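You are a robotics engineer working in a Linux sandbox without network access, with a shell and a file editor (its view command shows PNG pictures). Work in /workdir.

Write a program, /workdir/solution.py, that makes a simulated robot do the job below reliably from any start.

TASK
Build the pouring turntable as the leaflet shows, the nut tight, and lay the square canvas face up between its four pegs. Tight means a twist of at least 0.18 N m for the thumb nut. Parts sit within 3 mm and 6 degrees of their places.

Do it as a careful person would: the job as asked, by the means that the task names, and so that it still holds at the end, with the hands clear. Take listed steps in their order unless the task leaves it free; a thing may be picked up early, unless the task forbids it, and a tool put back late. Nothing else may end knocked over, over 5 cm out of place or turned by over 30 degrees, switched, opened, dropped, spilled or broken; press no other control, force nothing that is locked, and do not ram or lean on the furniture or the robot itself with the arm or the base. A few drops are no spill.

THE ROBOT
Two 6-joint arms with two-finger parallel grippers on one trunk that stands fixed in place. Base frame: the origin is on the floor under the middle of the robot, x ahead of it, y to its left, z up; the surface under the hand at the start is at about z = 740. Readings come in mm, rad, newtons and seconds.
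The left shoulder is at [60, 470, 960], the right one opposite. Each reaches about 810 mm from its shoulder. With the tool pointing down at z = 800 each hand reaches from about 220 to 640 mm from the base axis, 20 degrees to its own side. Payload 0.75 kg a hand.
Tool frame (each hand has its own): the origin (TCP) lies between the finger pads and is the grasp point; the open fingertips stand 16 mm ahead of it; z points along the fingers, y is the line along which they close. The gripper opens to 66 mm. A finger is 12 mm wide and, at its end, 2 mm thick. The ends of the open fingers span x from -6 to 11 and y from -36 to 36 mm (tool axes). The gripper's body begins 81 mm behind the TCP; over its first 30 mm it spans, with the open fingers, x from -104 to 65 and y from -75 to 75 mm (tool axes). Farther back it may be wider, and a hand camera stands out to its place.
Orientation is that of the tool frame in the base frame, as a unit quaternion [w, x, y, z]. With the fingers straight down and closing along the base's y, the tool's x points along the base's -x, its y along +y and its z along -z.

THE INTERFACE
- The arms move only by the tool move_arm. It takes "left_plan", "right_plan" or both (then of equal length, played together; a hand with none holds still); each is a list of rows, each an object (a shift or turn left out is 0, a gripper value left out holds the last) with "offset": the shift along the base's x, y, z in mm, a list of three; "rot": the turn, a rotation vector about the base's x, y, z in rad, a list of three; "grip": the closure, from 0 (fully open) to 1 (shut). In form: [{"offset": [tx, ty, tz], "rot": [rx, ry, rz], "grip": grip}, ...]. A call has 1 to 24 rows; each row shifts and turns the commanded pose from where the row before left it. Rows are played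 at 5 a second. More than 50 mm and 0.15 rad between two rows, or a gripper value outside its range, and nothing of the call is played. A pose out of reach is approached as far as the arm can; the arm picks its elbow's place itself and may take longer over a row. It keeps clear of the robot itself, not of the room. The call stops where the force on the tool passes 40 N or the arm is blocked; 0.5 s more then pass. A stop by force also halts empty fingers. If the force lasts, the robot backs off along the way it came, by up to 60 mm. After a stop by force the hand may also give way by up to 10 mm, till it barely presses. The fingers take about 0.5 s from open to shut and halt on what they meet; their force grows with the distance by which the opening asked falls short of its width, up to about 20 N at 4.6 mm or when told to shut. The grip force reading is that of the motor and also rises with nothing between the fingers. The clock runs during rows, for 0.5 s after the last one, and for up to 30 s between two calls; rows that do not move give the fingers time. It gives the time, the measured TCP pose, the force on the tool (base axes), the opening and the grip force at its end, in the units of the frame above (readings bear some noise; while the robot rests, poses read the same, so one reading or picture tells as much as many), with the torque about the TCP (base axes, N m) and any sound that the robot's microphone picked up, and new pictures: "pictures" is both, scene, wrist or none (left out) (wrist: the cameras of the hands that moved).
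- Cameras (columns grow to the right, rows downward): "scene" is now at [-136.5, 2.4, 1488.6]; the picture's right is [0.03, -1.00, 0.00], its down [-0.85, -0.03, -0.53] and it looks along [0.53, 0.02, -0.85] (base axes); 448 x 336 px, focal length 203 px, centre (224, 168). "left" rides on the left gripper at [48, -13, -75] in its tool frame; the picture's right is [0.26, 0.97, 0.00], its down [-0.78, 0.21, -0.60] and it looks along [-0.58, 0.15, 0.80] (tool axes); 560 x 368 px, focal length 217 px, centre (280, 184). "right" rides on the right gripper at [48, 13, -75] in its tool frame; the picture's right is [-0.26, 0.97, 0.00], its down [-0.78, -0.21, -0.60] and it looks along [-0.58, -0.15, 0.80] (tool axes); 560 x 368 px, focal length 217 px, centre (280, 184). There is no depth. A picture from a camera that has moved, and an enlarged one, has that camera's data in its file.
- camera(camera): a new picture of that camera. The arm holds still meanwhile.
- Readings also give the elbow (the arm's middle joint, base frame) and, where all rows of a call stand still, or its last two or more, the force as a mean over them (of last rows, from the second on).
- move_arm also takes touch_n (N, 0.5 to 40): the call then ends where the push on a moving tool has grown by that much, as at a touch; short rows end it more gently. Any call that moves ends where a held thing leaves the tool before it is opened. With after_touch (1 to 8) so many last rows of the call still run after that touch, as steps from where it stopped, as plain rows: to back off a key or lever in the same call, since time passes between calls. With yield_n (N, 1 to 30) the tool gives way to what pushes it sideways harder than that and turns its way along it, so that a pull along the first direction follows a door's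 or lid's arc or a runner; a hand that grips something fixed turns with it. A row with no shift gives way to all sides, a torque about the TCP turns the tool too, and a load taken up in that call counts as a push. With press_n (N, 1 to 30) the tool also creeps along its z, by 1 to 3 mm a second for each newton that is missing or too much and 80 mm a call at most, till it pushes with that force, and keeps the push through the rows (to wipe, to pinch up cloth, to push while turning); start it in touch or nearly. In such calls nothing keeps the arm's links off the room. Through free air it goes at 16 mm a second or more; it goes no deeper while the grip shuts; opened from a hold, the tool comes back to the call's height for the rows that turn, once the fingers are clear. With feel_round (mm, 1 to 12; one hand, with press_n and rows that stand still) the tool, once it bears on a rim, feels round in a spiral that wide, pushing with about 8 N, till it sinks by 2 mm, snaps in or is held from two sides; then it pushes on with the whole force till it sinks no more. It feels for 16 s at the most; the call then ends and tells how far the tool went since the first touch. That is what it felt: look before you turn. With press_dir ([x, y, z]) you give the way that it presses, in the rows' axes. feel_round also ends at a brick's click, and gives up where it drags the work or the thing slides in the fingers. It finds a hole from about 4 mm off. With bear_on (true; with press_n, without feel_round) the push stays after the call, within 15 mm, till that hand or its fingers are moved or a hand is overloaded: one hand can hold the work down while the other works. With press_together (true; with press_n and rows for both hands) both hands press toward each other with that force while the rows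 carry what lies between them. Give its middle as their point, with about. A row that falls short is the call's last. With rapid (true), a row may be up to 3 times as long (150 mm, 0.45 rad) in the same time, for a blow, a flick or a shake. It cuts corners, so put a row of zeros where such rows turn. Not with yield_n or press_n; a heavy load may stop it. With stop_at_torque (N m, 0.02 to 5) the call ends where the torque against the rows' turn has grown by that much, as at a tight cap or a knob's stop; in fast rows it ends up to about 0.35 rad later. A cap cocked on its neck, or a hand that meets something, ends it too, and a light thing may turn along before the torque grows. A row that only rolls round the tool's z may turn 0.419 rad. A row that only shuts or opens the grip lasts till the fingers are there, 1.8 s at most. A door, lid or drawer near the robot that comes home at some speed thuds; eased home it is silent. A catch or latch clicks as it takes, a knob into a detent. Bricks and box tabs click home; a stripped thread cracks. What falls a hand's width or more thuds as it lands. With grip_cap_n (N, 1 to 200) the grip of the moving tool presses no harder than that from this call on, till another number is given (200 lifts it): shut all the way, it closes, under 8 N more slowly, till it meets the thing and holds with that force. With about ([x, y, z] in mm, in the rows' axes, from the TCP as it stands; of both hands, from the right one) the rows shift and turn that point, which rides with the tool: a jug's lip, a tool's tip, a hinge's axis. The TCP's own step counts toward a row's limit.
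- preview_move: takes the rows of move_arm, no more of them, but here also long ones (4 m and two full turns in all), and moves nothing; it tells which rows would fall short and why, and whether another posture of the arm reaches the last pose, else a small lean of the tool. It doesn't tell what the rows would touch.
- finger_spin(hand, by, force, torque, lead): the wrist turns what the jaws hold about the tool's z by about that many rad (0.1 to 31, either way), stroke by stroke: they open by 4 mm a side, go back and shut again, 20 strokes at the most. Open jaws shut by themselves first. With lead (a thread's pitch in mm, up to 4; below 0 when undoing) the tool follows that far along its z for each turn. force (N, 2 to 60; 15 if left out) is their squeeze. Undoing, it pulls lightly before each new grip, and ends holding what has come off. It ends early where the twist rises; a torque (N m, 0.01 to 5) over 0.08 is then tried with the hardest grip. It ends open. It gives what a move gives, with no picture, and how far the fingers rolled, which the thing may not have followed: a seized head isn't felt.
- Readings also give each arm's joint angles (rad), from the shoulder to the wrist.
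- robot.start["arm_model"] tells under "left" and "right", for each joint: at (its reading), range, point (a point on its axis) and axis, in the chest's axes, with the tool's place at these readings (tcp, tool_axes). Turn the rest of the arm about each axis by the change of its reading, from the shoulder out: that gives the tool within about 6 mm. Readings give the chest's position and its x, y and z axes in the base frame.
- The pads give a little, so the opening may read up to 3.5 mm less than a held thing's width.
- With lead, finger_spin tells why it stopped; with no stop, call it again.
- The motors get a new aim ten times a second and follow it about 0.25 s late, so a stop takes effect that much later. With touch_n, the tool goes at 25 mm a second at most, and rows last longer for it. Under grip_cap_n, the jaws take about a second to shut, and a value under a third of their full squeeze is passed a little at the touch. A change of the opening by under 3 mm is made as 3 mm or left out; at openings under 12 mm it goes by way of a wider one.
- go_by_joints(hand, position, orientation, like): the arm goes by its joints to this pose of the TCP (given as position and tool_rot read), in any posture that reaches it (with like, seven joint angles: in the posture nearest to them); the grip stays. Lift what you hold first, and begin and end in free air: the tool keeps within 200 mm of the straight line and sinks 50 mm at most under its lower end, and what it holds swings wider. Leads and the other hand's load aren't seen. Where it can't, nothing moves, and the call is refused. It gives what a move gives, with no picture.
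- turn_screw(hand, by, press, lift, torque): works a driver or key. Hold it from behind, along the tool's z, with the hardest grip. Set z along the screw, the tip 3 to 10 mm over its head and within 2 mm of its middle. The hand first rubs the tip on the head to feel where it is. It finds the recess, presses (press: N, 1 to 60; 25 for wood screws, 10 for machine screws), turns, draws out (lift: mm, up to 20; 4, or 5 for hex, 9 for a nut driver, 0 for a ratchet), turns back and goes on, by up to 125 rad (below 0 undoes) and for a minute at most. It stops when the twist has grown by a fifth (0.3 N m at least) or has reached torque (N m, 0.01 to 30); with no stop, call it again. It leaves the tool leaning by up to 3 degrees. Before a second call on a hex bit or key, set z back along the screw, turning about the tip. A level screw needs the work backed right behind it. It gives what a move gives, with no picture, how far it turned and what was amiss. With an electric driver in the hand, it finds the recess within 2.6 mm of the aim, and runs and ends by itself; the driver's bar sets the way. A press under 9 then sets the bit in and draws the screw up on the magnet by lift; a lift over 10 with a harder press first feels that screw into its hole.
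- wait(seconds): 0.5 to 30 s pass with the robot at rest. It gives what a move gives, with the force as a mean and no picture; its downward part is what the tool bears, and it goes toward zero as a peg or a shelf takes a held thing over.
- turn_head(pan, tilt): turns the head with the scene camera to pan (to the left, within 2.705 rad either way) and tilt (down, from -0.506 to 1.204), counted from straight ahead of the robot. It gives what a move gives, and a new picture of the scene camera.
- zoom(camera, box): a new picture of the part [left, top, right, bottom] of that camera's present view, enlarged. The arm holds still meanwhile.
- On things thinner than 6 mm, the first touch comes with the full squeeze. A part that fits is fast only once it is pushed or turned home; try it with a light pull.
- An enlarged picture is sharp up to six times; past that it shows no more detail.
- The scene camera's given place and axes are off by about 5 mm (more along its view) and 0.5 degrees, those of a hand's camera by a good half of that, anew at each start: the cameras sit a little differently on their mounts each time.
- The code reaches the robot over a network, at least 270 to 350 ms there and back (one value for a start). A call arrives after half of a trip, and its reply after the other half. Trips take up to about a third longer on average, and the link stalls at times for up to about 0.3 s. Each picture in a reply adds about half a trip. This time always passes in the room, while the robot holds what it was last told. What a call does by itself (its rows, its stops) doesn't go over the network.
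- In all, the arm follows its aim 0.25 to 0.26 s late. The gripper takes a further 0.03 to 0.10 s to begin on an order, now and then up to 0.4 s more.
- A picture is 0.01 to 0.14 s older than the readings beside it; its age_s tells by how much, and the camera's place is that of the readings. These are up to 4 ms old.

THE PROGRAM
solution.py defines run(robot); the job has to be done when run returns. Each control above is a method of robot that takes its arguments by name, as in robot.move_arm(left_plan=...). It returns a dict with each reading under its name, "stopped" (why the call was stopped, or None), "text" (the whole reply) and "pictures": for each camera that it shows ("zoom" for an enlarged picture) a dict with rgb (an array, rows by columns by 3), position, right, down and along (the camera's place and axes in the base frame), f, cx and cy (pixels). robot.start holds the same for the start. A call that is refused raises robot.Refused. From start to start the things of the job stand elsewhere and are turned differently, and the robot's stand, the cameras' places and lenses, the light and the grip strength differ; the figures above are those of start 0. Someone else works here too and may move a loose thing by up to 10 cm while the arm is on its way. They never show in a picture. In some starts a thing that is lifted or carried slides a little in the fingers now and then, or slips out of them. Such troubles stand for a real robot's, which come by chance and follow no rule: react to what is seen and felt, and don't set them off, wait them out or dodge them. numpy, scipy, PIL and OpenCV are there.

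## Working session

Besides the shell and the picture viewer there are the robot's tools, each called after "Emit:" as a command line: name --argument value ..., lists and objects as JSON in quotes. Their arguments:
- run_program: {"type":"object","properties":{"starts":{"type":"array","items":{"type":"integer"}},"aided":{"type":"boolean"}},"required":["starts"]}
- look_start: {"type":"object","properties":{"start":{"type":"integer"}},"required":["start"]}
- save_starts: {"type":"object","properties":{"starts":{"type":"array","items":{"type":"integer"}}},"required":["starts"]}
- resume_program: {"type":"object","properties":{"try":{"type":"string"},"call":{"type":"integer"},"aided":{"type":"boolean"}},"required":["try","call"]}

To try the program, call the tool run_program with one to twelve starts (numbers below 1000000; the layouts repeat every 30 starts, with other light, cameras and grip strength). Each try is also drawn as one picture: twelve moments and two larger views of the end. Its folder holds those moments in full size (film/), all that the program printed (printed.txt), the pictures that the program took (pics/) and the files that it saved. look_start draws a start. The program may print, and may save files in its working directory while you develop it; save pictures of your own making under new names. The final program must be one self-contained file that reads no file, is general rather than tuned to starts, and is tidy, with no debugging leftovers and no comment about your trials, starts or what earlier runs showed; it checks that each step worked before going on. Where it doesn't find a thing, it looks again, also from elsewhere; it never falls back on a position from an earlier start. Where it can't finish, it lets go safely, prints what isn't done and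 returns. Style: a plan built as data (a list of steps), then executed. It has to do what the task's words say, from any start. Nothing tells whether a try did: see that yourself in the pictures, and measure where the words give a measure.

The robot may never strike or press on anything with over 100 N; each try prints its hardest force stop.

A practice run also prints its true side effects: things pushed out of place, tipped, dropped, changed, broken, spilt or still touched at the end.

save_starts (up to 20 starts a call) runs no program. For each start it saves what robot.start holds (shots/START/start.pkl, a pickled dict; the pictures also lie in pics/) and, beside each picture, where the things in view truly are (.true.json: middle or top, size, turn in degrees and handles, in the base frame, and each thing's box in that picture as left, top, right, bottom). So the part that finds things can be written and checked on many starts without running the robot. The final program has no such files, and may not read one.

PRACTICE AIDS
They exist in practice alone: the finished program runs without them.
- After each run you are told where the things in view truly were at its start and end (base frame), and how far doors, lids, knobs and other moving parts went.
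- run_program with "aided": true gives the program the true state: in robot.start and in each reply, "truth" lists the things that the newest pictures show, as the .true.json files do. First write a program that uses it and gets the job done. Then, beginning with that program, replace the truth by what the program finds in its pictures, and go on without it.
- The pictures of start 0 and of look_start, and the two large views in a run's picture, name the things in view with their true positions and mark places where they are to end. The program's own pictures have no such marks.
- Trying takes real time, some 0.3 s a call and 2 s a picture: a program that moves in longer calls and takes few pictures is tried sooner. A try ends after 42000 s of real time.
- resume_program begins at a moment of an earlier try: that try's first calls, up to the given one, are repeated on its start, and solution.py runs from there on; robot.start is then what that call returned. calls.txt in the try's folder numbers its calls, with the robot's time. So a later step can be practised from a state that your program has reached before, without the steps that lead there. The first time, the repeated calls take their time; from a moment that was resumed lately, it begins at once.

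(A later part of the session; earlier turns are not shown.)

```bash
cd /workdir && cat src/40_vision.py src/70_bench.py
```

```text
# ---------------------------------------------------------------- pictures

def camera_pose(picture):
    u, _, v = np.linalg.svd(np.array([picture["right"], picture["down"], picture["along"]], float).T)
    return pose(u @ v, picture["position"])


METALS = ("grey", "brass")     # they mirror, so their colour may fail


def shows_colour(rgb, colour, strict):
    """Which of these colours, scaled so that the table is (140, 95, 65), belong to a class."""
    r, g, b = np.moveaxis(np.log(np.maximum(rgb, 2)), -1, 0)
    red, warm, light = r - g, g - b, np.log(np.maximum(rgb.mean(-1), 2) / 100)
    wide = 0.17 if strict else 0.23
    neutral, golden = (np.abs(red - 0.05) < wide) & (np.abs(warm) < wide), warm - red > 0.45
    bright = light - 2.5 * (red - 0.35)
    return {"dark": lambda: (neutral | (light < -1)) & (light < (-0.25 if strict else 0.5)),
            "grey": lambda: neutral & (light > (-0.3 if strict else -1.0)),
            "white": lambda: neutral & (light > (0.3 if strict else 0.0)),
            "blue": lambda: red + warm < -0.4,
            "pink": lambda: red - warm > 0.5,
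            "yellow": lambda: golden & (warm > 0.95) & (bright > 0) if strict else golden,
            "brass": lambda: golden & (bright < 0.1) if strict else warm - red > 0.2,
            "wood": lambda: (warm - red > (0.12 if strict else 0.06)) & (red > 0.1)}[colour]()


class View:
    """A picture together with the frame of the camera that took it."""

    def __init__(self, picture, camera):
        self.camera, self.rgb = camera, np.asarray(picture["rgb"], np.float32)
        self.focal, self.centre = picture["f"], np.array([picture["cx"], picture["cy"]]) - 0.5
        self.size = np.array(self.rgb.shape[1::-1])
        self.smooth = cv2.GaussianBlur(self.rgb, (0, 0), 0.8)
        self.cache, self.gains = {}, np.ones(3)

    def project(self, points):
        """Pixels of points that are given in the camera's frame."""
        return self.centre + self.focal * points[:, :2] / np.maximum(points[:, 2:], 1.0)

    def shows(self, points, border=4):
        pixels = self.project(points)
        return (points[:, 2] > 20) & (pixels > border).all(1) & (pixels < self.size - 1 - border).all(1)

    def is_near(self, T):
        return np.linalg.norm(T[:3, 3] - self.camera.pose[:3, 3]) < 215

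    def colours(self, points):
        """The colours at points of the base frame, which must be in the picture."""
        x, y = np.rint(self.project(apply(inverse(self.camera.pose), points))).astype(int).T
        return self.smooth[y, x] * self.gains

    def slopes(self, blur):
        if blur not in self.cache:
            image = cv2.GaussianBlur(self.rgb, (0, 0), blur) * blur / 8
            gx, gy = cv2.Sobel(image, -1, 1, 0), cv2.Sobel(image, -1, 0, 1)
            self.cache[blur] = np.dstack([(gx * gx).sum(2), (gx * gy).sum(2), (gy * gy).sum(2)])
        return self.cache[blur]

    def edge_support(self, pixels, normals, blur):
        """How well each set of pixels lies on edges that run across the normals."""
        x, y = np.moveaxis(np.clip(np.rint(pixels), 0, self.size - 1).astype(int), -1, 0)
        g = self.slopes(blur)[y, x]
        across = (g * np.c_[normals[:, 0] ** 2, 2 * normals.prod(1), normals[:, 1] ** 2]).sum(-1)
        along = g[..., 0] + g[..., 2] - across
        strength = np.maximum(np.sqrt(np.abs(across)) - np.sqrt(np.abs(along)), 0)
        return (strength / (strength + 6)).mean(-1)

    def nearest_edges(self, pixels, normals, spread):
        """The distance along each normal to the likeliest edge, and its weight."""
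        steps = np.arange(-int(3 * spread + 3), int(3 * spread + 3) + 0.1, 0.5)
        tangents = np.c_[normals[:, 1], -normals[:, 0]]
        profile = 0
        for aside in (-1.5, 0, 1.5):
            at = ((pixels + aside * tangents)[:, None] + steps[:, None] * normals[:, None]).astype(np.float32)
            profile = profile + cv2.remap(self.smooth, at[..., 0], at[..., 1], cv2.INTER_LINEAR,
                                          borderMode=cv2.BORDER_REPLICATE) / 3
        slope = np.linalg.norm(profile[:, 2:] - profile[:, :-2], axis=2)
        a, b, c = slope[:, :-2], slope[:, 1:-1], slope[:, 2:]
        peak = (b >= a) & (b > c) & (b > 2)
        distance = steps[2:-2] + 0.25 * (a - c) / np.minimum(a - 2 * b + c, -1e-6) * peak
        weight = peak * b / (b + 6) * np.exp(-0.5 * (distance / spread) ** 2)
        best = np.arange(len(pixels)), weight.argmax(1)
        return distance[best], weight[best]


# ---------------------------------------------------------------- the bench

# The things in the order in which they are sought, each with what it is laid out on, and how high.
STOCK = [("canvas", None, 40), ("foot", None, 0), ("leaflet", None, 0), ("blue arm", None, 0), ("pink arm", None, 0),
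         ("peg block", None, 0), ("washer board", None, 0), ("hub", None, 0), ("bearing", None, 0),
         *[("peg", "peg block", 4)] * 4, ("nut", "washer board", 8), ("washer", "washer board", 16)]
SMALL_PARTS = ("hub", "bearing", "peg", "nut", "washer")
LANDINGS = ("washer board", "peg block", "foot", "pink arm", "blue arm", "canvas")      # what those may fall on

# Where the left hand looks from, mirrored for the right: x, y, yaw, lean.
LOOKOUTS = [(330, 300, -1.1, 0.0), (300, 200, 0.0, 0.55), (340, 200, 0.9, -0.2), (300, 20, 0.0, 0.55),
            (300, 380, 0.0, 0.55), (450, 300, 1.57, 0.3), (450, 150, 1.57, 0.3), (450, 150, -1.57, 0.3)]


def tool_pose(point, yaw=0.0, lean=0.0):
    """The tool with its pads at a point, turned by yaw and leaning about its closing axis."""
    return pose(t=point) @ turn_z(yaw) @ turn_y(math.pi + lean) @ pose(t=-PAD)


def footprint(thing, T):
    return apply(T, shape_points(thing.shape))


class Room:
    """The things as obstacles, where they are now."""

    def __init__(self, world, skip=(), also=()):
        self.things = [(thing, thing.pose, inverse(thing.pose)) for thing in world.things
                       if thing.known and not thing.makes_way and thing not in skip or thing in also]

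    def distances(self, points, within=60.0):
        """From each point to the nearest thing, up to within."""
        least = np.full(len(points), within)
        for thing, T, back in self.things:
            near = ((points - T[:3, 3]) ** 2).sum(1) < (math.hypot(thing.shape.radius, thing.shape.height) + within) ** 2
            if near.any():
                local = apply(back, points[near])
                least[near] = np.min([least[near]] + [solid.distance(local) for solid in thing.shape.solids], 0)
        return least

    def clearance(self, hand, q, cloud):
        """The room that a hand has to spare at these joint angles."""
        points, margins = cloud
        true = apply(hand.true_pose(q), points)
        spare = np.minimum(self.distances(true, 40.0), true[:, 2] - TABLE) - margins
        as_read = apply(hand.kinematics.tool(q), points) - (0, 0, TABLE)
        return min(spare.min(), SHAPES["deck"].solids[0].distance(as_read).min() - 3)


class Bench:
    """Keeps track of all that stands on the table, and moves the hands among it."""

    def __init__(self, robot):
        self.robot, self.world = robot, World()
        self.left, self.right = self.hands = [Hand(self.world, robot, side) for side in SIDES]
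        head = Frame(self.world, None, np.eye(4), np.zeros(6))
        self.scene = Camera(self.world, robot, "scene", head, np.eye(4), [4, 4, 7, 0.009, 0.009, 0.009])
        self.stock = {Thing(self.world, name, SHAPES[name]): laid_out for name, *laid_out in STOCK}
        self.deck, self.stand, self.rib, self.stud = (Thing(self.world, name, SHAPES[name])
                                                      for name in ("deck", "stand", "rib", "stud"))
        self.world.put(self.deck, None, shift(z=TABLE), np.zeros(6))
        self.calibrated = False
        self.leads = []         # names and poses of what may be a missing thing
        self.decoys = []        # those at which a close look showed none
        self.doubted = {}       # whether a thing that went astray has yet to be seen plainly

    def __getitem__(self, name):
        return self.all(name)[0]

    def all(self, name):
        return [thing for thing in self.stock if thing.name == name]

    def free_hands(self):
        return [hand for hand in self.hands if hand.gripper.makes_way]

    def empty_hands(self):
        return [hand for hand in self.free_hands() if not hand.held]

    def other(self, hand):
        return self.left if hand is self.right else self.right

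    def occupant(self, name, seat):
        return next((thing for thing in self.all(name)
                     if thing.parent is seat.base and apart(thing.local, seat.place) < 10), None)

    def in_block(self, peg):
        return abs(peg.pose[2, 3] - TABLE - 4) < 2.5 and tilt(peg.pose) < 0.1

    def forget(self, thing):
        thing.parent, thing.known = None, False

    def lose(self, thing):
        """Forgets where a thing is, and notes the place under it as the first one to search."""
        self.leads.append((thing.name, shift(z=min(0, TABLE + 60 - thing.pose[2, 3])) @ thing.pose))
        self.forget(thing)

    def is_on_rib(self, T):
        return self.rib.known and np.linalg.norm(T[:3, 3] - apply(self.rib.pose, (0, 0, 8))) < 7

    def is_on_turntable(self, thing):
        return thing.pose[2, 3] > TABLE + 55 and apart(thing.pose, self["foot"].pose) < 115

    def misleads(self, name, T):
        return sum(name == other and apart(T, place) < 20 for other, place in self.decoys)

    def missing(self):
        return [thing for thing in self.stock if not thing.known and thing.name != "leaflet"]

    # ------------------------------------------------------------ seeing

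    def look(self, hand, *wanted, close_up=False):
        """Takes a picture with a hand's camera; tells how the things fit it."""
        part = None
        if close_up:
            points = np.vstack([footprint(thing, thing.pose) for thing in wanted])
            part = hand.camera.frame_points(points, 30)
        self.view = hand.camera.shoot(part)
        self.world.fit(self.view, hand.gripper)
        return self.study(self.view, wanted)

    def study(self, view, wanted=()):
        """Fits the known things to a picture, the wanted ones last and with more care."""
        eye = view.camera.pose[:3, 3]
        size = {thing: view.focal * min(thing.shape.radius, 50) / np.linalg.norm(thing.pose[:3, 3] - eye)
                for thing in self.stock if thing.known and thing.name != "leaflet"}
        for thing in size:
            if thing.parent is None:
                self.world.loosen(thing, [0.1, 0.1, 0, 0, 0, 0.001 * bool(thing.shape.period)])
        self.world.align(view, [thing for thing in size if size[thing] > 5])
        others = sorted((thing for thing in size if size[thing] > 9 and thing not in wanted), key=size.get, reverse=True)
        matches = {thing: self.world.fit(view, thing) for thing in others}
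        if self["hub"].parent is self["foot"] and view.camera is not self.scene:
            self.world.put(self.stud, self["hub"], np.eye(4), np.zeros(6))
            self.world.loosen(self["hub"], [0.1, 0.1, 0, 0.002, 0.002, 0])
            matches[self.stud] = self.world.fit(view, self.stud)
            self.forget(self.stud)
        return matches | {thing: self.fit_with_care(view, thing) for thing in wanted}

    def fit_with_care(self, view, thing):
        """Fits a thing, and takes it to have moved a little if it then fits clearly better."""
        plain = self.world.fit(view, thing, commit=False)
        if plain.seen > 0.2 and (plain.score < 0.62 or not plain):
            before = self.world.covariance.copy()
            if any(thing is hand.held for hand in self.hands):
                self.world.loosen(thing, [3, 0.3, 3, 0.02, 0.15, 0.03], inverse(thing.local) @ pose(t=PAD))
            elif thing.parent is None:
                self.world.loosen(thing, [5, 5, 0.5, 0.003, 0.003, 0.1 * bool(thing.shape.period)])
            elif thing.name in ("blue arm", "pink arm", "peg", "canvas"):
                self.let_spin(0.15)
            loose = self.world.fit(view, thing, commit=False)
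            if not loose or loose.score < max(0.5, plain.score + 0.08 * bool(plain)):
                self.world.covariance = before
        return self.world.fit(view, thing)

    def let_spin(self, angle):
        """Allows for the turntable having turned by about this much."""
        if self["blue arm"].parent is self["hub"]:
            self.world.loosen(self["blue arm"], [0, 0, 0, 0, 0, angle])

    def level_turntable(self):
        """Takes the turntable, which tips a little under a hand, to stand level again, turned as it is."""
        for thing in (self[name] for name in ("hub", "blue arm", "pink arm") if self[name].root is self["foot"]):
            self.world.put(thing, thing.parent, shift(z=thing.local[2, 3]) @ turn_z(heading(thing.local)),
                           [0.2, 0.2, 0.15, 0.003, 0.003, 0.006 * bool(thing.shape.period)])
        self.let_spin(0.04)

    def place_at(self, thing, T, level):
        """Takes a thing to be near a pose; level is whether it stands flat there."""
        spread = [0.4, 0.003, 0.003, 0.08 * bool(thing.shape.period)] if level else [1.5, 0.1, 0.1, 0.2]
        middle = pose(t=apply(T, (0, 0, thing.shape.height / 2)))
        self.world.put(thing, None, T, [25, 25, *spread], inverse(T) @ middle)

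    def landings(self, thing):
        """What a thing may be on, likeliest first, each with the height at which it is then."""
        name, level = self.stock[thing]
        places = [(self[name] if name else None, TABLE + level), (None, TABLE)]
        if thing.name in SMALL_PARTS:
            places += [(self[name], apply(self[name].pose, (0, 0, SHAPES[name].face[2] - 5 * (name == "foot")))[2])
                       for name in LANDINGS]
        return [(support, z) for support, z in dict.fromkeys(places) if support is None or support.known]

    def guesses(self, view, thing, support, z):
        """Poses in which a picture may show a thing at this height, each with whether it lies flat."""
        shape, thing.known = thing.shape, False
        guesses = [(T, support is not self["foot"]) for T in self.world.candidates(view, thing, z, support)]
        yaws = np.arange(0, 6.2, shape.period or math.pi / 6)
        for angle in shape.rests if abs(z - TABLE - 4) > 1 else ():
            rest = lying(shape, angle)
            rise = apply(rest, (0, 0, shape.middle))[2] - (shape.middle if shape.period else shape.face[2])
            guesses += [(shift(z=-rise) @ T @ turn_z(yaw) @ rest, angle == math.pi)
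                        for T in self.world.candidates(view, thing, z + rise, support)[:2]
                        if view.is_near(T) or thing.name in ("hub", "peg") for yaw in yaws]
        middle = lambda T: apply(inverse(support.pose) @ T, (0, 0, shape.height / 2))[:2]
        return [(T, level) for T, level in guesses if support is None or support.shape.covers(*middle(T), 5)]

    def discover(self, views, thing):
        """Seeks a thing all over these pictures, and takes the pose that fits best."""
        wide = 6.5 if thing.name == "hub" else 3        # its colour merges with its shadow
        keyed = bool(thing.shape.period)
        searches = {True: [wide, wide, 0, 0, 0, 0.04 * keyed], False: [2.5, 2.5, 2.5, 0.1, 0.1 - 0.06 * keyed, 0.04 * keyed]}
        half = min(thing.shape.face[:2]) / 2
        core = lattice((-half, half, 3), (-half, half, 3), [max(4, thing.shape.face[2] / 2)] * 2 + [1])
        most, best, leads = 0.4, None, []
        for support, z in self.landings(thing):
            bearers = [self["hub"], self["washer"]] if z > TABLE + 60 else []
            room = Room(self.world, [support, self.rib, self.stand, *bearers] + [o for o in self.stock if o.root is thing])
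            is_free = lambda T, overlap: thing.name == "leaflet" or (
                room.distances(footprint(thing, T)).min() > -overlap and room.distances(apply(T, core)).min() > -2.5)
            for view in views if most <= 0.55 else ():
                for T, level in self.guesses(view, thing, support, z):
                    if not is_free(T, 10):
                        continue
                    self.place_at(thing, T, level)
                    match = self.world.fit(view, thing, searches[level], commit=False)
                    merit = match.score - 0.1 if thing.name == "leaflet" else match.score * math.sqrt(match.seen)
                    merit -= (0.04 if keyed else 0.12) * (not level) + 0.2 * (not view.is_near(T)) * self.misleads(thing.name, T)
                    HYPO.append((thing.name, merit, bool(match), level, z, match.pose))
                    leads.append((merit, T))
                    if match and merit > most and is_free(match.pose, 5):
                        most, best = merit, (view, T, level)
        thing.known = False
        if best:
            seen_in, T, level = best
            dlog('  merit', round(most, 2), 'tilt', round(math.degrees(tilt(T))))
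            self.place_at(thing, T, level)
            plain = self.world.fit(seen_in, thing, searches[level]).seen > 0.7 and seen_in.is_near(T)
            for view in views:
                if view is not seen_in:
                    self.world.fit(view, thing)
            self.add_support(thing)
            self.doubted[thing] = self.calibrated and not plain
            if plain:
                self.decoys = [(name, place) for name, place in self.decoys if name != thing.name or apart(place, T) > 20]
        elif leads:
            self.leads.append((thing.name, max(leads, key=lambda lead: lead[0])[1]))

    def examine(self, thing):
        """Finds out from close by on what a thing is, and whether it stands or how it lies."""
        T = thing.pose
        try:
            hand = self.watch([thing], 125 + 0.5 * thing.shape.radius, self.empty_hands())
        finally:
            self.forget(thing)
        part = hand.camera.frame_points(footprint(thing, T), 45)
        self.look(hand)
        self.discover([self.view, hand.camera.shoot(part)], thing)
        if not thing.known or apart(thing.pose, T) > 20:
            self.decoys.append((thing.name, T))

    def follow_leads(self):
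        """Takes a close look at each place that may hold a missing thing."""
        while self.leads:
            name, T = self.leads.pop(0)
            thing = next((thing for thing in self.missing() if thing.name == name), None)
            if thing and self.misleads(name, T) < 2:
                dlog('  lead', name, T[:3, 3].round())
                self.place_at(thing, T, True)
                count = len(self.decoys)
                with contextlib.suppress(Trouble):
                    self.examine(thing)
                if not thing.known and len(self.decoys) == count:
                    self.decoys.append((name, T))

    def find_spin(self, views):
        """Finds how far the turntable has turned."""
        arm, search, tries = self["blue arm"], [2, 2, 0, 0, 0, 0.05], []
        before = arm.local
        self.let_spin(0.1)
        for view, angle in itertools.product(views, np.arange(-1.55, 1.6, 0.1)):
            arm.local = before @ turn_z(angle)
            match = self.world.fit(view, arm, search, commit=False)
            tries.append((bool(match) * match.score * math.sqrt(match.seen), view, arm.local))
        merit, view, local = max(tries, key=lambda one: one[0])
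        arm.local = local if merit > 0.4 else before
        self.world.fit(view, arm, search)

    def add_support(self, thing):
        """Notes the stand under the canvas and the rib under the washer, which are hard to see."""
        x, y, z = thing.pose[:3, 3]
        if thing.name == "canvas" and z > TABLE + 30 and not self.stand.known:
            yaw = math.pi / 2 + wrap(heading(thing.pose), math.pi / 2)
            self.world.put(self.stand, None, shift(x, y, TABLE) @ turn_z(yaw), np.zeros(6))
        if thing.name == "washer" and abs(z - TABLE - 16) < 3 and not self.rib.known:
            self.world.put(self.rib, None, shift(x, y, z - 8) @ turn_z(heading(self["washer board"].pose)), np.zeros(6))

    def survey(self):
        """Looks over the whole table, with the hands' cameras too while something is missing."""
        for hand in self.hands:
            self.park(hand)
        self.scene.note(camera_pose(self.robot.turn_head(pan=0, tilt=1.0)["pictures"]["scene"]))
        parts = [self.scene.frame_points([(x, y + aside, TABLE) for x in (210, 720) for aside in (-170, 170)], 0)
                 for y in (300, 0, -300)]
        views = [self.scene.shoot(part) for part in parts]
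        studies = [self.study(view) for view in views]
        for thing in self.stock:
            matches = [study[thing] for study in studies if thing in study]
            if thing.parent is None and not any(matches) and any(match.seen > 0.7 for match in matches):
                self.lose(thing)
        for thing in self.stock:
            if not thing.known:
                self.discover(views, thing)
        if self["blue arm"].parent is self["hub"] and not any(study.get(self["blue arm"]) for study in studies):
            self.find_spin(views)
        for hand in () if self.calibrated else self.hands:
            for lookout, gap in zip(LOOKOUTS, (66, 35, 15)):
                self.look_out(hand, *lookout, gap)
        self.calibrated = True
        self.follow_leads()
        for hand, lookout in itertools.product(self.empty_hands(), LOOKOUTS[1:]):
            if self.missing():
                self.look_out(hand, *lookout, hand.OPEN)
                self.follow_leads()
        for hand in self.hands:
            self.park(hand)

    def look_out(self, hand, x, y, yaw, lean, gap):
        T = tool_pose((x, y * hand.sign, 920), yaw * hand.sign, lean)
        if hand.joints_for(T) is not None:
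            self.make_way(hand)
            self.travel(hand, T, gap)
            self.look(hand)
            for thing in self.missing():
                self.discover([self.view], thing)

    def watch(self, things, distance, hands):
        """Brings the best of these hands to where its camera sees the things."""
        hand, where = plan_view(self, hands, things, distance)
        self.make_way(hand)
        self.travel(hand, where, hand.OPEN)
        return hand

    # ------------------------------------------------------------ moving

    def travel(self, hand, goal, gap=None):
        """Takes a hand to a pose through free air, no higher and no farther round than is needed."""
        here, start, end = hand.tool.pose, hand.arm.q, hand.joints_for(goal)
        if end is None:
            raise Trouble(f"the {hand.side} hand does not reach there")
        room = Room(self.world, [hand.held], [self.other(hand).gripper])
        cloud = hand.cloud(max(hand.arm.gap, gap or 0), hand.held)
        enough = min(12, *(room.clearance(hand, q, cloud) - 1 for q in (start, end)))
        best, most = None, min(enough, 0) - 2
        for (out, back), rise in itertools.product(((0, 0), (0, 90), (90, 0)), (0, 25, 50, 80, 120, 170)):
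            ends = here @ shift(z=-out), goal @ shift(z=-back)
            top = max(T[2, 3] for T in ends) + rise
            up, over = (shift(z=top - T[2, 3]) @ T for T in ends)
            stops = [q for q in map(hand.joints_toward, [ends[0]] * bool(out) + [up, over] + [ends[1]] * bool(back))
                     if q is not None]
            way = [q for a, b in itertools.pairwise([start, *stops, end])
                   for q in np.linspace(a, b, 2 + int(np.abs(b - a).max() / 0.04))[1:]]
            spare = min(room.clearance(hand, q, cloud) for q in way)
            if spare > most:
                best, most = stops, spare
            if most >= enough:
                break
        if best is None:
            raise Trouble(f"no free way for the {hand.side} hand")
        hand.follow([q for q in best for _ in range(2)] + [end], gap=gap)

    def make_way(self, hand):
        if self.other(hand).gripper.makes_way:
            self.park(self.other(hand))

    def park(self, hand):
        goal = tool_pose((330, 450 * hand.sign, 970))
        if np.linalg.norm(hand.tool.pose[:3, 3] - goal[:3, 3]) > 50:
            self.travel(hand, goal)
```

```bash
cd /workdir && cat src/85_skills.py | head -330
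```

```text
# ---------------------------------------------------------------- working

NUT_TORQUE = 0.25                       # N m
STROKES, STROKE = 30, 2.75              # how many at the most; how far the wrist rolls to either side


class Builder:
    """The robot's skills at this bench."""

    def __init__(self, robot):
        self.robot, self.bench = robot, Bench(robot)
        self.world = self.bench.world
        self.threaded = False       # whether the nut's thread has taken on the stud

    # ------------------------------------------------------------ checking

    def see(self, hand, *things, close_up=False):
        """Looks at things, twice if need be, and fails if one is not where it should be.

        The hub and the foot, and any hidden part of the turntable, may fail so long as another part is made out.
        """
        for holder in self.bench.hands:
            if holder.held in things:
                self.check_grip(holder)
                self.world.loosen(holder.held, [0.3, 0, 0.3, 0.003, 0.01, 0.003], inverse(holder.held.local) @ pose(t=PAD))
        wanted = list(dict.fromkeys(one for thing in things for one in (thing.root, thing)))
        views = []
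        for zoomed in (close_up, not close_up):
            matches = self.bench.look(hand, *wanted, close_up=zoomed)
            views.append(self.bench.view)
            made_out = {thing.root for thing, match in matches.items() if match}
            excused = lambda thing: thing.root in made_out and (matches[thing].seen < 0.4 or thing.name in ("hub", "foot"))
            lost = [thing for thing in things if not (matches[thing] or excused(thing))]
            if not lost:
                return matches
        for thing in lost:
            if thing.parent is None or (thing.name in ("peg", "nut") and thing.root is not thing):
                self.bench.decoys.append((thing.name, thing.pose))
                self.bench.lose(thing)
                self.bench.discover(views, thing)
        raise Trouble(f"the {lost[0].name} is not where it should be")

    @staticmethod
    def grips(hand):
        return -5 < hand.arm.gap - GRIPS[hand.held.name].width < 2

    def check_grip(self, hand):
        if not self.grips(hand):
            raise Trouble(f"the {hand.held.name} is not in the fingers")

    def gauge(self, hand, thing, seat, yaws):
        """How high a thing stands in its seat, by a close look at it; None if it is not there."""
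        keyed, middle = bool(thing.shape.period), shift(z=thing.shape.face[2] / 2)
        spread = [0.3, 0.3, 2, 0.02 + 0.05 * keyed, 0.02 + 0.03 * keyed, 0.05 * keyed]
        guesses = [seat.place @ shift(z=z) @ turn_z(yaw) for z in np.arange(0, seat.depth + 2, 3) for yaw in yaws]
        self.world.put(thing, seat.base, guesses[0], [3, 3, 5, 0.03 + 0.05 * keyed, 0.03 + 0.03 * keyed, 0.1 * keyed], middle)
        try:
            self.see(hand, seat.base)
            self.bench.look(hand, thing, close_up=True)
        finally:
            self.bench.forget(thing)
        scores = []
        for guess in guesses:
            self.world.put(thing, seat.base, guess, spread, middle)
            match = self.world.fit(self.bench.view, thing, spread, commit=False)
            scores.append(match.score * bool(match))
        if max(scores) < 0.45:
            dlog('   gauge', thing.name, np.array(scores[:12]), 'NONE', tr(thing.name))
            self.bench.forget(thing)
            return None
        self.world.put(thing, seat.base, guesses[np.argmax(np.array(scores) > max(scores) - 0.025)], spread, middle)
        self.world.fit(self.bench.view, thing, spread)
        dlog('   gauge', thing.name, np.array(scores[:12]), seat.miss(thing), _err(thing))
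        return seat.miss(thing)[2]

    def find_in_seat(self, name, seat):
        """After a mishap: how high a part that was lost, or was let go there, stands in its seat; else None."""
        suspects = [thing for thing in self.bench.all(name) if not thing.known or apart(thing.pose, seat.pose) < 10]
        thing = max(suspects, key=lambda thing: thing.known, default=None)
        if thing is None or any(hand.held for hand in self.bench.hands):
            return None
        self.world.put(thing, seat.base, seat.place, np.zeros(6))
        try:
            hand = self.bench.watch([thing], 110 + thing.shape.radius, self.bench.hands)
        finally:
            self.bench.forget(thing)
        height = self.gauge(hand, thing, seat, np.arange(0, thing.shape.period, 0.1) if thing.shape.period else [0])
        if height is None:
            self.bench.discover([self.bench.view], thing)
            if thing.known and apart(thing.pose, seat.pose) < 3 and tilt(thing.pose) < 0.2:
                self.world.hand_over(thing, seat.base)
                return seat.miss(thing)[2]
        return height

    # ------------------------------------------------------------ taking and putting

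    def approach(self, hand, thing, hold, gap):
        """Brings the open hand down to a hold on a thing, by sight."""
        goal = lambda height: shift(z=height) @ thing.pose @ hold
        self.bench.make_way(hand)
        self.bench.travel(hand, goal(40), gap)
        self.see(hand, thing)
        hand.hover(goal(32))
        hand.go(goal(11))
        hand.hover(goal(8))
        self.see(hand, thing)
        *aside, sunk = hand.settle(goal(0))
        dlog('   left', np.r_[aside, sunk])
        if math.hypot(*aside) > 3 or sunk < -2.5:
            raise Trouble(f"the {hand.side} hand does not get to the {thing.name}")

    def slip_in(self, hand, thing, hold, gap):
        """Brings the open hand to a hold on a thing from the side, by sight."""
        goal = lambda distance: backed_off(thing.pose @ hold, distance)
        self.bench.travel(hand, shift(z=25) @ goal(55), gap)
        self.see(hand, thing)
        hand.go(goal(48))
        hand.hover(goal(42))
        self.see(hand, thing)
        hand.go(goal(4))
        hand.hover(goal(0))

    def seize(self, move):
        """Grips a thing from above."""
        hand, thing = move.hand, move.thing
        self.approach(hand, thing, move.hold, GRIPS[thing.name].opening)
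        if thing.name == "washer" and not self.bench.is_on_rib(thing.pose):
            hand.touch_down()
        off = apply(inverse(hand.tool.pose), apply(thing.pose @ move.hold, PAD)) - PAD
        self.grasp(move, shift(off[0], 0, off[2]), [0.8, 0.25, 0.6, 0.01, 0.03, 0.01])

    def pick(self, move):
        self.seize(move)
        move.hand.rise(35)
        self.check_grip(move.hand)

    def grasp(self, move, off, spread, askew=0):
        """Shuts the fingers on a thing; askew is how much wider than itself it may at first hold them."""
        hand, thing = move.hand, move.thing
        hand.set_gap(0)
        if not -5 < hand.arm.gap - GRIPS[thing.name].width < 2 + askew:
            hand.set_gap(max(hand.arm.gap + 10, GRIPS[thing.name].opening))
            raise Trouble(f"the {thing.name} is not between the fingers")
        hand.held, hand.hold = thing, move.hold
        self.world.put(thing, hand.tool, off @ inverse(move.hold), spread, move.hold @ pose(t=PAD))

    def aim(self, hand, seat):
        """Gives the tool's pose, as a function of the height at which the held thing is over its seat."""
        thing = hand.held
        cost, turn = plan_put(hand, thing, inverse(thing.local), seat, hand.arm.q)
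        if math.isinf(cost):
            raise Trouble(f"the {thing.name} cannot be put down as it is held")
        return lambda height: shift(z=height) @ seat.pose @ turn @ inverse(thing.local)

    def lower(self, hand, seat, glide):
        """Lowers the held thing into its seat step by step; False if it meets something on the way.

        glide is the upward force that the arm's friction shows on a free way down.
        """
        offset = lambda: seat.pose[:3, 3] - hand.held.pose[:3, 3]
        heights = [-offset()[2]]
        dlog('   lower', round(glide))
        while heights[-1] > seat.drop + 0.6:
            inside = heights[-1] < seat.depth - 4
            hand.trim(offset() * (0.3 if inside else 0.8), min(heights[-1] - seat.drop + 0.5, 5 if inside else 2.5))
            heights.append(-offset()[2])
            LOG[-1] += f' | {heights[-1]:.1f} e{np.linalg.norm(offset()[:2]):.1f} F{hand.arm.force[2]:.0f}'
            stuck = lambda steps, progress: len(heights) > steps and heights[-1 - steps] - heights[-1] < progress
            if hand.arm.force[2] > glide + (2 if stuck(1, 0.3) else 4.5) or stuck(5, 2):
                return heights[-1] < seat.home
        return True

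    def insert(self, hand, seat, tries=4):
        """Carries the held thing to its seat and lowers it in."""
        thing, goal = hand.held, self.aim(hand, seat)
        both = [thing] if seat.base is None else [seat.base, thing]
        self.bench.make_way(hand)
        self.bench.travel(hand, goal(seat.depth + 30))
        for again in range(tries):
            if again:
                hand.rise(seat.depth + 30 - seat.miss(thing)[2])
            self.see(hand, *both, close_up=True)
            hand.go(goal(seat.depth + 12))
            glide = max(hand.arm.force[2], 1.0)
            hand.hover(goal(seat.depth + 10))
            self.see(hand, *both, close_up=True)
            hand.settle(goal(seat.depth + 3), 0.6)
            went_in = self.lower(hand, seat, glide)
            if not went_in and seat.base is not None:
                hand.feel_in()
                dlog('   felt', seat.miss(thing))
                went_in = self.lower(hand, seat, glide)
            self.bench.let_spin(0.02)
            if went_in and seat.push:
                went_in = self.has_entered(hand, seat)
                if went_in and self.push_home(hand, seat, goal(0), seat.push) < 3.5:
                    return
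            if went_in:
                self.see(hand, *both)
                *aside, height = seat.miss(thing)
                dlog('   miss', seat.miss(thing))
                caught = height < seat.depth - 1 or seat.base is None
                if height < seat.home + 0.5 and math.hypot(*aside) < (3 if caught else 1.3):
                    return
        raise Trouble(f"the {thing.name} does not go into its place")

    def has_entered(self, hand, seat):
        """Whether the held peg has begun to go in, rather than tipped the turntable by standing on the rim."""
        self.world.loosen(self.bench["hub"], [0, 0, 0.5, 0.04, 0.04, 0])
        try:
            self.see(hand, seat.base, hand.held)
            dlog('   entered', seat.miss(hand.held), 'tilt %.2f rotor %.3f' % (tilt(inverse(seat.pose) @ hand.held.pose), tilt(seat.pose)))
            return seat.miss(hand.held)[2] < seat.depth - 2.5 and tilt(inverse(seat.pose) @ hand.held.pose) < 0.2
        finally:
            self.bench.level_turntable()

    def push_home(self, hand, seat, goal, force):
        """Pushes a part into a tight seat, following the seat as it gives; gives how far it stays out."""
        given = seat.pose @ seat.give
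        short = hand.push(given @ inverse(seat.pose) @ goal, -force * given[:3, 2])
        self.bench.level_turntable()
        return short

    def seat_in(self, thing, seat):
        """Takes a thing to be right in its seat, turned as it is."""
        keyed = bool(thing.shape.period)
        turn = turn_z(keyed * heading(inverse(seat.pose) @ thing.pose))
        if seat.base is None:
            self.world.put(thing, None, shift(*seat.miss(thing)[:2] @ seat.place[:2, :2].T) @ seat.place @ turn,
                           [3, 3, 0.3, 0.003, 0.003, 0.03 * keyed])
        else:
            self.world.put(thing, seat.base, seat.place @ turn, [0.2, 0.2, 2, 0.004, 0.004, 0.02 * keyed])

    def let_go(self, hand, seat):
        thing = hand.held
        hand.arm.relax()
        hand.set_gap(GRIPS[thing.name].opening)
        hand.held = None
        self.seat_in(thing, seat)

    def is_down(self, hand, thing, seat):
        """Whether a part lies right down in its seat."""
        height = self.gauge(hand, thing, seat, [heading(inverse(seat.pose) @ thing.pose) * bool(thing.shape.period)])
        if height is not None and height < 2:
            self.world.pin(thing, 2, seat.place[2, 3], 0.15)
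            return True
        return False

    def put(self, hand, seat):
        """Puts the held thing into its seat, and checks from above that it lies there."""
        thing = hand.held
        self.insert(hand, seat)
        self.let_go(hand, seat)
        hand.rise(seat.depth + 25)
        if seat.base is None:
            self.see(hand, thing)
        elif not self.is_down(hand, thing, seat):
            height = self.find_in_seat(thing.name, seat)
            if height is None:
                raise Trouble(f"the {thing.name} did not stay in its place")
            if height > 2:
                self.press_down(self.bench.occupant(thing.name, seat), seat)

    def press_down(self, thing, seat):
        """Pushes down a part that hangs in its seat, with a fingertip on either side of its middle."""
        dlog('press down')
        self.seat_in(thing, seat)
        room, gap, over = Room(self.world), 16, shift(z=seat.depth + 4)
        hold = tool_pose((0, 0, thing.shape.face[2] + 4))
        _, turn, hand = min((easiest(hand, room, hand.cloud(gap), seat.pose @ over, ALL_ROUND, hold) + (hand,)
                             for hand in self.bench.hands), key=lambda plan: plan[0])
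        self.approach(hand, seat.base, seat.place @ over @ turn @ hold, gap)
        if seat.push:
            self.push_home(hand, seat, seat.pose @ turn @ hold, 1.3 * seat.push)
        else:
            hand.feel_in()
            self.bench.let_spin(0.05)
        hand.rise(seat.depth + 25)
        hand.set_gap(40)
        if not self.is_down(hand, thing, seat):
            raise Trouble(f"the {thing.name} is not right down")

    def take(self, name, seat, leans=LEANS):
        """Gets a thing of this name into a hand so that it can go into its seat; gives that hand."""
        hand = next((hand for hand in self.bench.hands if hand.held), None) or self.take_up(name, seat, leans)
        if hand.held.name != name:
            raise Trouble(f"the {hand.side} hand still holds the {hand.held.name}")
        return self.pass_over(hand, seat, leans) if lean_of(hand.hold) > 1 else hand

    def take_up(self, name, seat, leans):
        """Lifts the loose thing of this name that is easiest to bring to the seat; gives the hand."""
        examined, limit = [], BARELY
        for _ in range(6):
            loose = [thing for thing in self.bench.all(name) if thing.known and thing.parent is None]
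            if not loose:
                raise Trouble(f"no {name} is to be found")
            loose = list(filter(self.bench.is_on_turntable, loose)) or loose
            moves = [plan_move(self.bench, thing, thing.pose, seat, leans, limit=limit) for thing in loose]
            move = min(filter(None, moves), key=lambda move: move.cost + 3 * tilt(move.thing.pose), default=None)
            thing = move.thing if move else loose[0]
            may_be_tipped = name in ("hub", "peg") and not self.bench.in_block(thing) or self.bench.doubted.get(thing)
            if (may_be_tipped or not move and name in SMALL_PARTS) and thing not in examined:
                examined.append(thing)
                self.bench.examine(thing)
                continue
            if not move and tilt(thing.pose) > 0.4:
                move = plan_righting(self.bench, thing, seat, leans)
            if move:
                dlog('move', name, move.hand.side, round(move.cost, 2), 'lean', round(lean_of(move.hold), 2))
                self.pick(move)
                return move.hand
            if limit > BARELY:
                break
            if not (self.drag_out(thing, seat) or self.relay(thing, seat, leans)):
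                limit = 3 * BARELY
        raise Trouble(f"the {name} cannot be brought to its place")

    def pass_over(self, giver, seat, leans):
        """Holds a tipped part upright for the other hand, which takes it from above; gives that hand."""
        thing, taker = giver.held, self.bench.other(giver)
        _, meeting = plan_meeting(self.bench, giver, thing, giver.hold, seat, leans)
        if meeting is None:
            raise Trouble(f"the {thing.name} cannot be passed to the other hand")
        self.see(giver, thing)
        self.bench.make_way(giver)
        self.bench.travel(giver, meeting @ inverse(thing.local))
        giver.hover(meeting @ inverse(thing.local))
        giver.gripper.makes_way = False
        move = plan_move(self.bench, thing, thing.pose, seat, leans, turns_beside(thing, giver.hold))
        if move is None:
```

```bash
cd /workdir && cat src/85_skills.py | tail -n +331; cat src/90_plan.py
```

```text
            raise Trouble(f"the {thing.name} cannot be taken over")
        dlog('pass', meeting[:3, 3], giver.arm.q, round(move.cost, 2))
        self.seize(move)
        giver.held = None
        giver.arm.relax()
        giver.set_gap(GRIPS[thing.name].opening)
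        giver.go(giver.tool.pose @ shift(z=-45))
        giver.gripper.makes_way = True
        self.bench.park(giver)
        self.check_grip(taker)
        return taker

    def drag_out(self, arm, seat):
        """Draws a cross arm that has no room for a grip round it to a better place, if it can."""
        drag = arm.shape.period and plan_drag(self.bench, arm, seat)
        if not drag:
            return False
        hand, hold, way = drag
        dlog('drag', hand.side, way)
        self.approach(hand, arm, shift(z=3) @ hold, 0)
        start = hand.tool.pose
        hand.nudge((0, 0, -4))
        hand.go(pose(t=way) @ hand.tool.pose, speed=5, **LIGHT_PRESS)
        hand.arm.relax()
        arm.local = pose(t=(hand.tool.pose[:3, 3] - start[:3, 3]) * (1, 1, 0)) @ arm.local
        self.world.loosen(arm, [4, 4, 0, 0, 0, 0.15])
        hand.rise(45)
        self.see(hand, arm)
        return True

    def relay(self, thing, seat, leans):
        """Sets a thing down where it can be gripped anew for its seat, if it can."""
        for stop in free_seats(self.bench, thing, seat.pose)[:40:2]:
            move = plan_move(self.bench, thing, stop.pose, seat, leans) and plan_move(self.bench, thing, thing.pose, stop)
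            if move:
                dlog('relay', move.hand.side, stop.pose[:2, 3])
                self.pick(move)
                self.put(move.hand, stop)
                return True
        return False

    # ------------------------------------------------------------ the steps' skills

    def find_parts(self):
        self.bench.survey()
        if not self.bench["foot"].known:
            raise Trouble("no foot is to be found")

    def mount(self, name, seat):
        height = self.find_in_seat(name, seat)
        thing = self.bench.occupant(name, seat)
        if height is None:
            self.put(self.take(name, seat), seat)
        elif height > 2 and thing.shape.period:
            self.world.hand_over(thing, None)
            self.put(self.take(name, seat), seat)
        elif height > 2:
            self.press_down(thing, seat)

    def slide_foot(self):
        """Slides the foot by its hub to where both hands can work on it."""
        foot, hub = self.bench["foot"], self.bench["hub"]
        for _ in range(3):
            shove = plan_shove(self.bench)
            if shove is None:
                return
            hand, hold, way = shove
            dlog('shove', hand.side, way)
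            self.approach(hand, hub, hold, GRIPS["hub"].opening)
            start = hand.tool.pose
            try:
                hand.set_gap(0)
                hand.haul(pose(t=way) @ start)
            finally:
                hand.arm.relax()
                hand.set_gap(hand.OPEN)
                foot.local = pose(t=(hand.tool.pose[:3, 3] - start[:3, 3]) * (1, 1, 0)) @ foot.local
                self.world.loosen(foot, [4, 4, 0, 0, 0, 0])
            hand.rise(45)
            self.see(hand, foot, hub)

    def set_on_stud(self, name, seat):
        """Sets the nut on the tip of the stud. If it slides down instead of resting on the thread, it is turned over."""
        nut, start = self.bench[name], seat.place @ shift(z=seat.depth - 1)
        height = self.find_in_seat(name, seat)
        for _ in range(3):
            if height is not None and (self.threaded or height > 3.3):
                self.threaded = True
                return
            if height is not None:
                flipped = nut.pose @ shift(z=nut.shape.height) @ turn_y(math.pi)
                self.world.put(nut, None, flipped, [2, 2, 1, 0.01, 0.01, 0])
            self.threaded = False
            hand = self.take(name, seat, UPRIGHT)
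            self.insert(hand, Seat(seat.base, start, depth=3, home=2.8, drop=-1), tries=1)
            self.let_go(hand, Seat(seat.base, start))
            hand.rise(35)
            height = self.gauge(hand, nut, seat, [0])
            if height is None:
                raise Trouble("the nut does not stay on the stud")
        raise Trouble("the nut's thread does not take")

    def tighten(self, name, seat):
        """Screws the nut tight with one hand, while the other keeps the turntable still."""
        nut = self.bench[name]
        move, (arm, hold) = plan_tightening(self.bench)
        hand, helper = move.hand, self.bench.other(move.hand)
        dlog('tighten', hand.side, round(move.cost, 2))
        self.approach(helper, arm, hold, BRACE_GAP)
        helper.set_gap(GRIPS[arm.name].width + 8)
        helper.gripper.makes_way = False
        self.approach(hand, nut, move.hold, GRIPS[name].opening)
        twist = self.spin_tight(hand, nut, seat)
        hand.rise(35)
        if not self.is_down(hand, nut, seat):
            raise Trouble("the nut is not right down")
        print(f"The nut is tight at {twist:.2f} N m.")
        helper.gripper.makes_way = True
        helper.arm.relax()
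        helper.set_gap(BRACE_GAP)
        self.bench.park(hand)
        helper.rise(40)
        self.bench.level_turntable()
        arms = self.bench["blue arm"], self.bench["pink arm"]
        self.see(self.bench.watch(arms, 220, [helper]), *arms)
        self.bench.park(helper)

    def spin_tight(self, hand, nut, seat):
        """Turns the nut stroke by stroke till it takes the full twist; gives that twist."""
        (_, hold), = holds(nut, UPRIGHT)
        frictions = []
        for _ in range(STROKES):
            if seat.miss(hand.tool)[2] < 21:
                hand.rise(6)
            hand.roll(-STROKE)
            frictions.append(abs(hand.arm.twist))
            self.see(hand, nut, close_up=True)
            dlog('   nut', seat.miss(nut), tr('nut', 'hub', 'blue arm'), 'tool', seat.miss(hand.tool), 'friction %.2f' % frictions[-1])
            goal = pose(t=nut.pose[:3, 3]) @ turn_z(heading(hand.tool.pose @ inverse(hold))) @ hold
            hand.hover(shift(z=np.clip(hand.tool.pose[2, 3] - goal[2, 3], 1, 10)) @ goal, 2)
            hand.settle(goal, 0.6)
            height = seat.miss(nut)[2]
            twist = self.stroke(hand, height > 3, min(np.median(frictions), 0.2))
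            hand.arm.relax()
            hand.set_gap(GRIPS["nut"].opening + 4)
            self.world.put(nut, seat.base, seat.place @ shift(z=max(0, height - 0.4)), [0.2, 0.2, 1, 0.005, 0.005, 0])
            self.bench.let_spin(0.05)
            if twist >= NUT_TORQUE:
                return twist
        raise Trouble("the nut does not get tight")

    @staticmethod
    def stroke(hand, runs_free, friction):
        """Grips the nut and turns it till the wrist is at its end or the nut is tight.

        A nut that runs free is turned in one go and kept down on its thread, else part by part.
        Gives the lesser of the last two twists that the wrist bore beyond its own friction.
        """
        hand.set_gap(0)
        twists, part, options = [0, 0], *((2 * STROKE, LIGHT_PRESS) if runs_free else (0.42, {}))
        dlog('   stroke', hand.arm.gap, 'tool', hand.tool.pose[:3, 3])
        while hand.arm.gap > GRIPS["nut"].width - 5:
            if hand.arm.q[5] > STROKE - 0.1 or min(twists[-2:]) >= NUT_TORQUE:
                return min(twists[-2:])
            if hand.roll(min(STROKE, hand.arm.q[5] + (0.14 if twists[-1] > 0.6 * NUT_TORQUE else part)), **options):
                break
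            twists.append(hand.arm.twist - friction)
            LOG[-1] += f' | {twists[-1]:.2f} g{hand.arm.gap} z{hand.tool.pose[2,3]:.1f}'
        raise Trouble("the nut is not between the fingers")

    def take_canvas(self, seat):
        """Slips a hand over the canvas's edge and lifts it, with the other hand ready to watch its seat."""
        canvas = self.bench["canvas"]
        move, start = plan_canvas_move(self.bench, seat)
        hand = move.hand
        dlog('canvas', hand.side, round(move.cost, 2), start[:3, 3], start[:3, 2])
        self.slip_in(hand, canvas, start, hand.OPEN)
        level = shift(z=CANVAS_LIFT) @ canvas.pose @ move.hold
        self.grasp(move, np.eye(4), [3, 0.5, 4, 0.04, 0.06, 0.04], askew=15)
        hand.go(level, speed=6)
        self.check_grip(hand)
        return hand

    def lay_canvas(self, name, seat):
        """Lowers the canvas between the pegs, as seen by both hands' cameras, and draws the hand out from under it."""
        canvas, pegs = self.bench[name], self.bench.all("peg")
        height = self.find_in_seat(name, seat)
        if height is not None and height < 2 and seat.twist(canvas) < 0.07:
            return
        if height is not None:
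            self.world.hand_over(canvas, None)
        if not canvas.known:
            raise Trouble("no canvas is to be found")
        hand = next((hand for hand in self.bench.hands if hand.held), None) or plan_canvas_move(self.bench, seat)[0].hand
        watcher = self.bench.watch(pegs, 250, [self.bench.other(hand)])
        watcher.gripper.makes_way = False
        self.see(watcher, seat.base, *pegs, close_up=True)
        if not hand.held:
            hand = self.take_canvas(seat)
        goal = self.aim(hand, seat)
        self.bench.travel(hand, goal(seat.depth + 25))
        for height in (seat.depth + 20, seat.depth + 6, seat.depth + 4, 8, 2):
            self.see(watcher, seat.base, canvas, close_up=True)
            self.see(hand, seat.base, canvas)
            dlog('   canvas', seat.miss(canvas), round(tilt(canvas.pose), 3), round(seat.twist(canvas), 3), hand.arm.force, tr('canvas'))
            hand.hover(goal(height), 1.5)
        hand.nudge((0, 0, -3))
        self.see(watcher, seat.base, canvas, close_up=True)
        dlog('   canvas', seat.miss(canvas), round(tilt(canvas.pose), 3), round(seat.twist(canvas), 3), hand.arm.force, tr('canvas'))
        self.let_go(hand, seat)
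        self.world.loosen(canvas, [1, 1, 0, 0.01, 0.01, 0.02])
        hand.go(backed_off(hand.tool.pose, 50))
        self.bench.park(hand)
        if not self.is_down(watcher, canvas, seat) or seat.twist(canvas) > 0.07:
            raise Trouble("the canvas is not right down")
        dlog('   canvas', seat.miss(canvas), round(tilt(canvas.pose), 3), round(seat.twist(canvas), 3), tr('canvas'))
        watcher.gripper.makes_way = True
        self.bench.park(watcher)

    # ------------------------------------------------------------ after a mishap

    def set_down(self, hand):
        """Puts whatever a hand holds on the bare table, or the canvas on its stand, by touch."""
        thing = hand.held
        self.world.put(thing, hand.tool, inverse(hand.hold), np.zeros(6))
        stops = [Seat(None, self.bench.stand.pose @ shift(z=40), turns=QUARTER_TURNS)] if thing.name == "canvas" else \
            free_seats(self.bench, thing, hand.tool.pose)
        if lean_of(hand.hold) > 1:
            rest = tool_pose((0, 0, thing.shape.radius)) @ thing.local
            stops = [Seat(None, stop.place @ rest, turns=[pose()]) for stop in stops]
        stop = next((stop for stop in stops if plan_put(hand, thing, inverse(thing.local), stop)[0] < BARELY), None)
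        if stop is None:
            raise Trouble(f"there is no place to put the {thing.name} down")
        goal = self.aim(hand, stop)
        self.bench.travel(hand, goal(70))
        hand.go(goal(20 + 0.3 * thing.shape.radius))
        self.lower(hand, stop, max(hand.arm.force[2], 1.0))
        self.let_go(hand, stop)
        hand.withdraw()
        self.bench.lose(thing)

    def is_caught(self, thing):
        """Whether this is the nut on its stud or a peg in its hole, so that lifting it might lift the turntable."""
        x, y, z = apply(inverse(self.bench["hub"].pose), thing.pose[:3, 3])
        return (thing.name == "nut" and math.hypot(x, y) < 4 and z < SHAPES["hub"].height + 3.5
                or thing.name == "peg" and abs(math.hypot(x, y) - HOLE_REACH) < 7 and 15 < z < 36)

    def clear_hands(self, keep=""):
        """Takes both hands out of the work. They put down what they hold, unless it is the part to keep."""
        for hand in self.bench.hands:
            hand.mishaps.append(hand.tool.pose)
            hand.arm.relax()
            if hand.held and (hand.arm.gap < 3 or self.is_caught(hand.held)):
                self.bench.lose(hand.held)
                hand.held = None
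            if not hand.held and hand.squeezing and hand.arm.gap >= 3:
                hand.set_gap(hand.arm.gap + 15)
            hand.withdraw()
            hand.gripper.makes_way = True
        self.bench.level_turntable()
        for hand in self.bench.hands:
            if hand.held and not (hand.held.name == keep and self.grips(hand)):
                self.bench.make_way(hand)
                self.set_down(hand)
        for hand in self.bench.hands:
            self.bench.park(hand)


# ---------------------------------------------------------------- the job

@dataclass
class Step:
    """One step of the job; if it places a part, with the part that bears it and its seat there."""
    what: str
    skill: object
    part: str = ""
    base: str = ""
    seat: Seat = None

    def seat_on(self, bench):
        return replace(self.seat, base=bench[self.base])

    def carry_out(self, builder):
        self.skill(builder, *((self.part, self.seat_on(builder.bench)) if self.part else ()))

    def holds(self, bench):
        return not self.part or bench.occupant(self.part, self.seat_on(bench)) is not None


# A push on a cross arm's end tips the hub on its spindle; this is that motion, seen from the end hole.
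TIPPING = shift(-70, 0, -21) @ turn_y(0.095) @ shift(70, 0, 21)

PLAN = [
    Step("find the parts", Builder.find_parts),
    Step("put the thrust bearing on the spindle", Builder.mount, "bearing", "foot",
         Seat(None, shift(z=30), depth=32, home=25)),
    Step("put the hub on the spindle", Builder.mount, "hub", "foot",
         Seat(None, shift(z=41), depth=21, home=14)),
    Step("slide the foot within reach of both hands", Builder.slide_foot),
    Step("put the blue arm on the stud", Builder.mount, "blue arm", "hub",
         Seat(None, shift(z=28) @ turn_z(0.45), depth=23, home=14, turns=QUARTER_TURNS)),
    Step("put the pink arm across it", Builder.mount, "pink arm", "blue arm",
         Seat(None, turn_z(math.pi / 2), depth=16, home=4, turns=HALF_TURNS)),
    Step("put the washer on the stud", Builder.mount, "washer", "hub",
         Seat(None, shift(z=42), depth=9, home=11, drop=6)),
    Step("set the thumb nut on the stud", Builder.set_on_stud, "nut", "hub", Seat(None, shift(z=44), depth=7)),
    Step("screw the thumb nut tight", Builder.tighten, "nut", "hub", Seat(None, shift(z=44), depth=7)),
    *[Step(f"put a peg into the {which} hole of the {arm}", Builder.mount, "peg", arm,
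           Seat(None, end @ shift(HOLE_REACH, 0, 2), depth=12, home=6.5, push=18, give=TIPPING))
      for arm in ("blue arm", "pink arm") for which, end in zip(("first", "second"), HALF_TURNS[::-1])],
    Step("lay the canvas between the pegs", Builder.lay_canvas, "canvas", "blue arm",
         Seat(None, shift(z=26), depth=14, turns=QUARTER_TURNS)),
]
TRIES = 6       # for each step


def run(robot):
    builder, mishaps = Builder(robot), (Trouble, robot.Refused)
    finished, failures, unsure = set(), [0] * len(PLAN), False
    while pending := [n for n, step in enumerate(PLAN) if n not in finished or not step.holds(builder.bench)]:
        n = pending[0]
        if failures[n] == TRIES:
            with contextlib.suppress(*mishaps):
                builder.clear_hands()
            print("Not done:", "; ".join(PLAN[n].what for n in pending))
            return
        try:
            if unsure:
                dlog('== recover')
                builder.clear_hands(keep=PLAN[n].part if failures[n] < 2 else "")
                builder.find_parts()
                unsure = False
                continue
            dlog('==', PLAN[n].what, PLAN[n].part)
            finished.discard(n)
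            PLAN[n].carry_out(builder)
            finished.add(n)
        except mishaps as mishap:
            dlog('!! TROUBLE', mishap)
            print(f"Trying to {PLAN[n].what}: {mishap}.")
            failures[n] += 1
            unsure = True
    print("The turntable is built and the canvas lies on it.")
```

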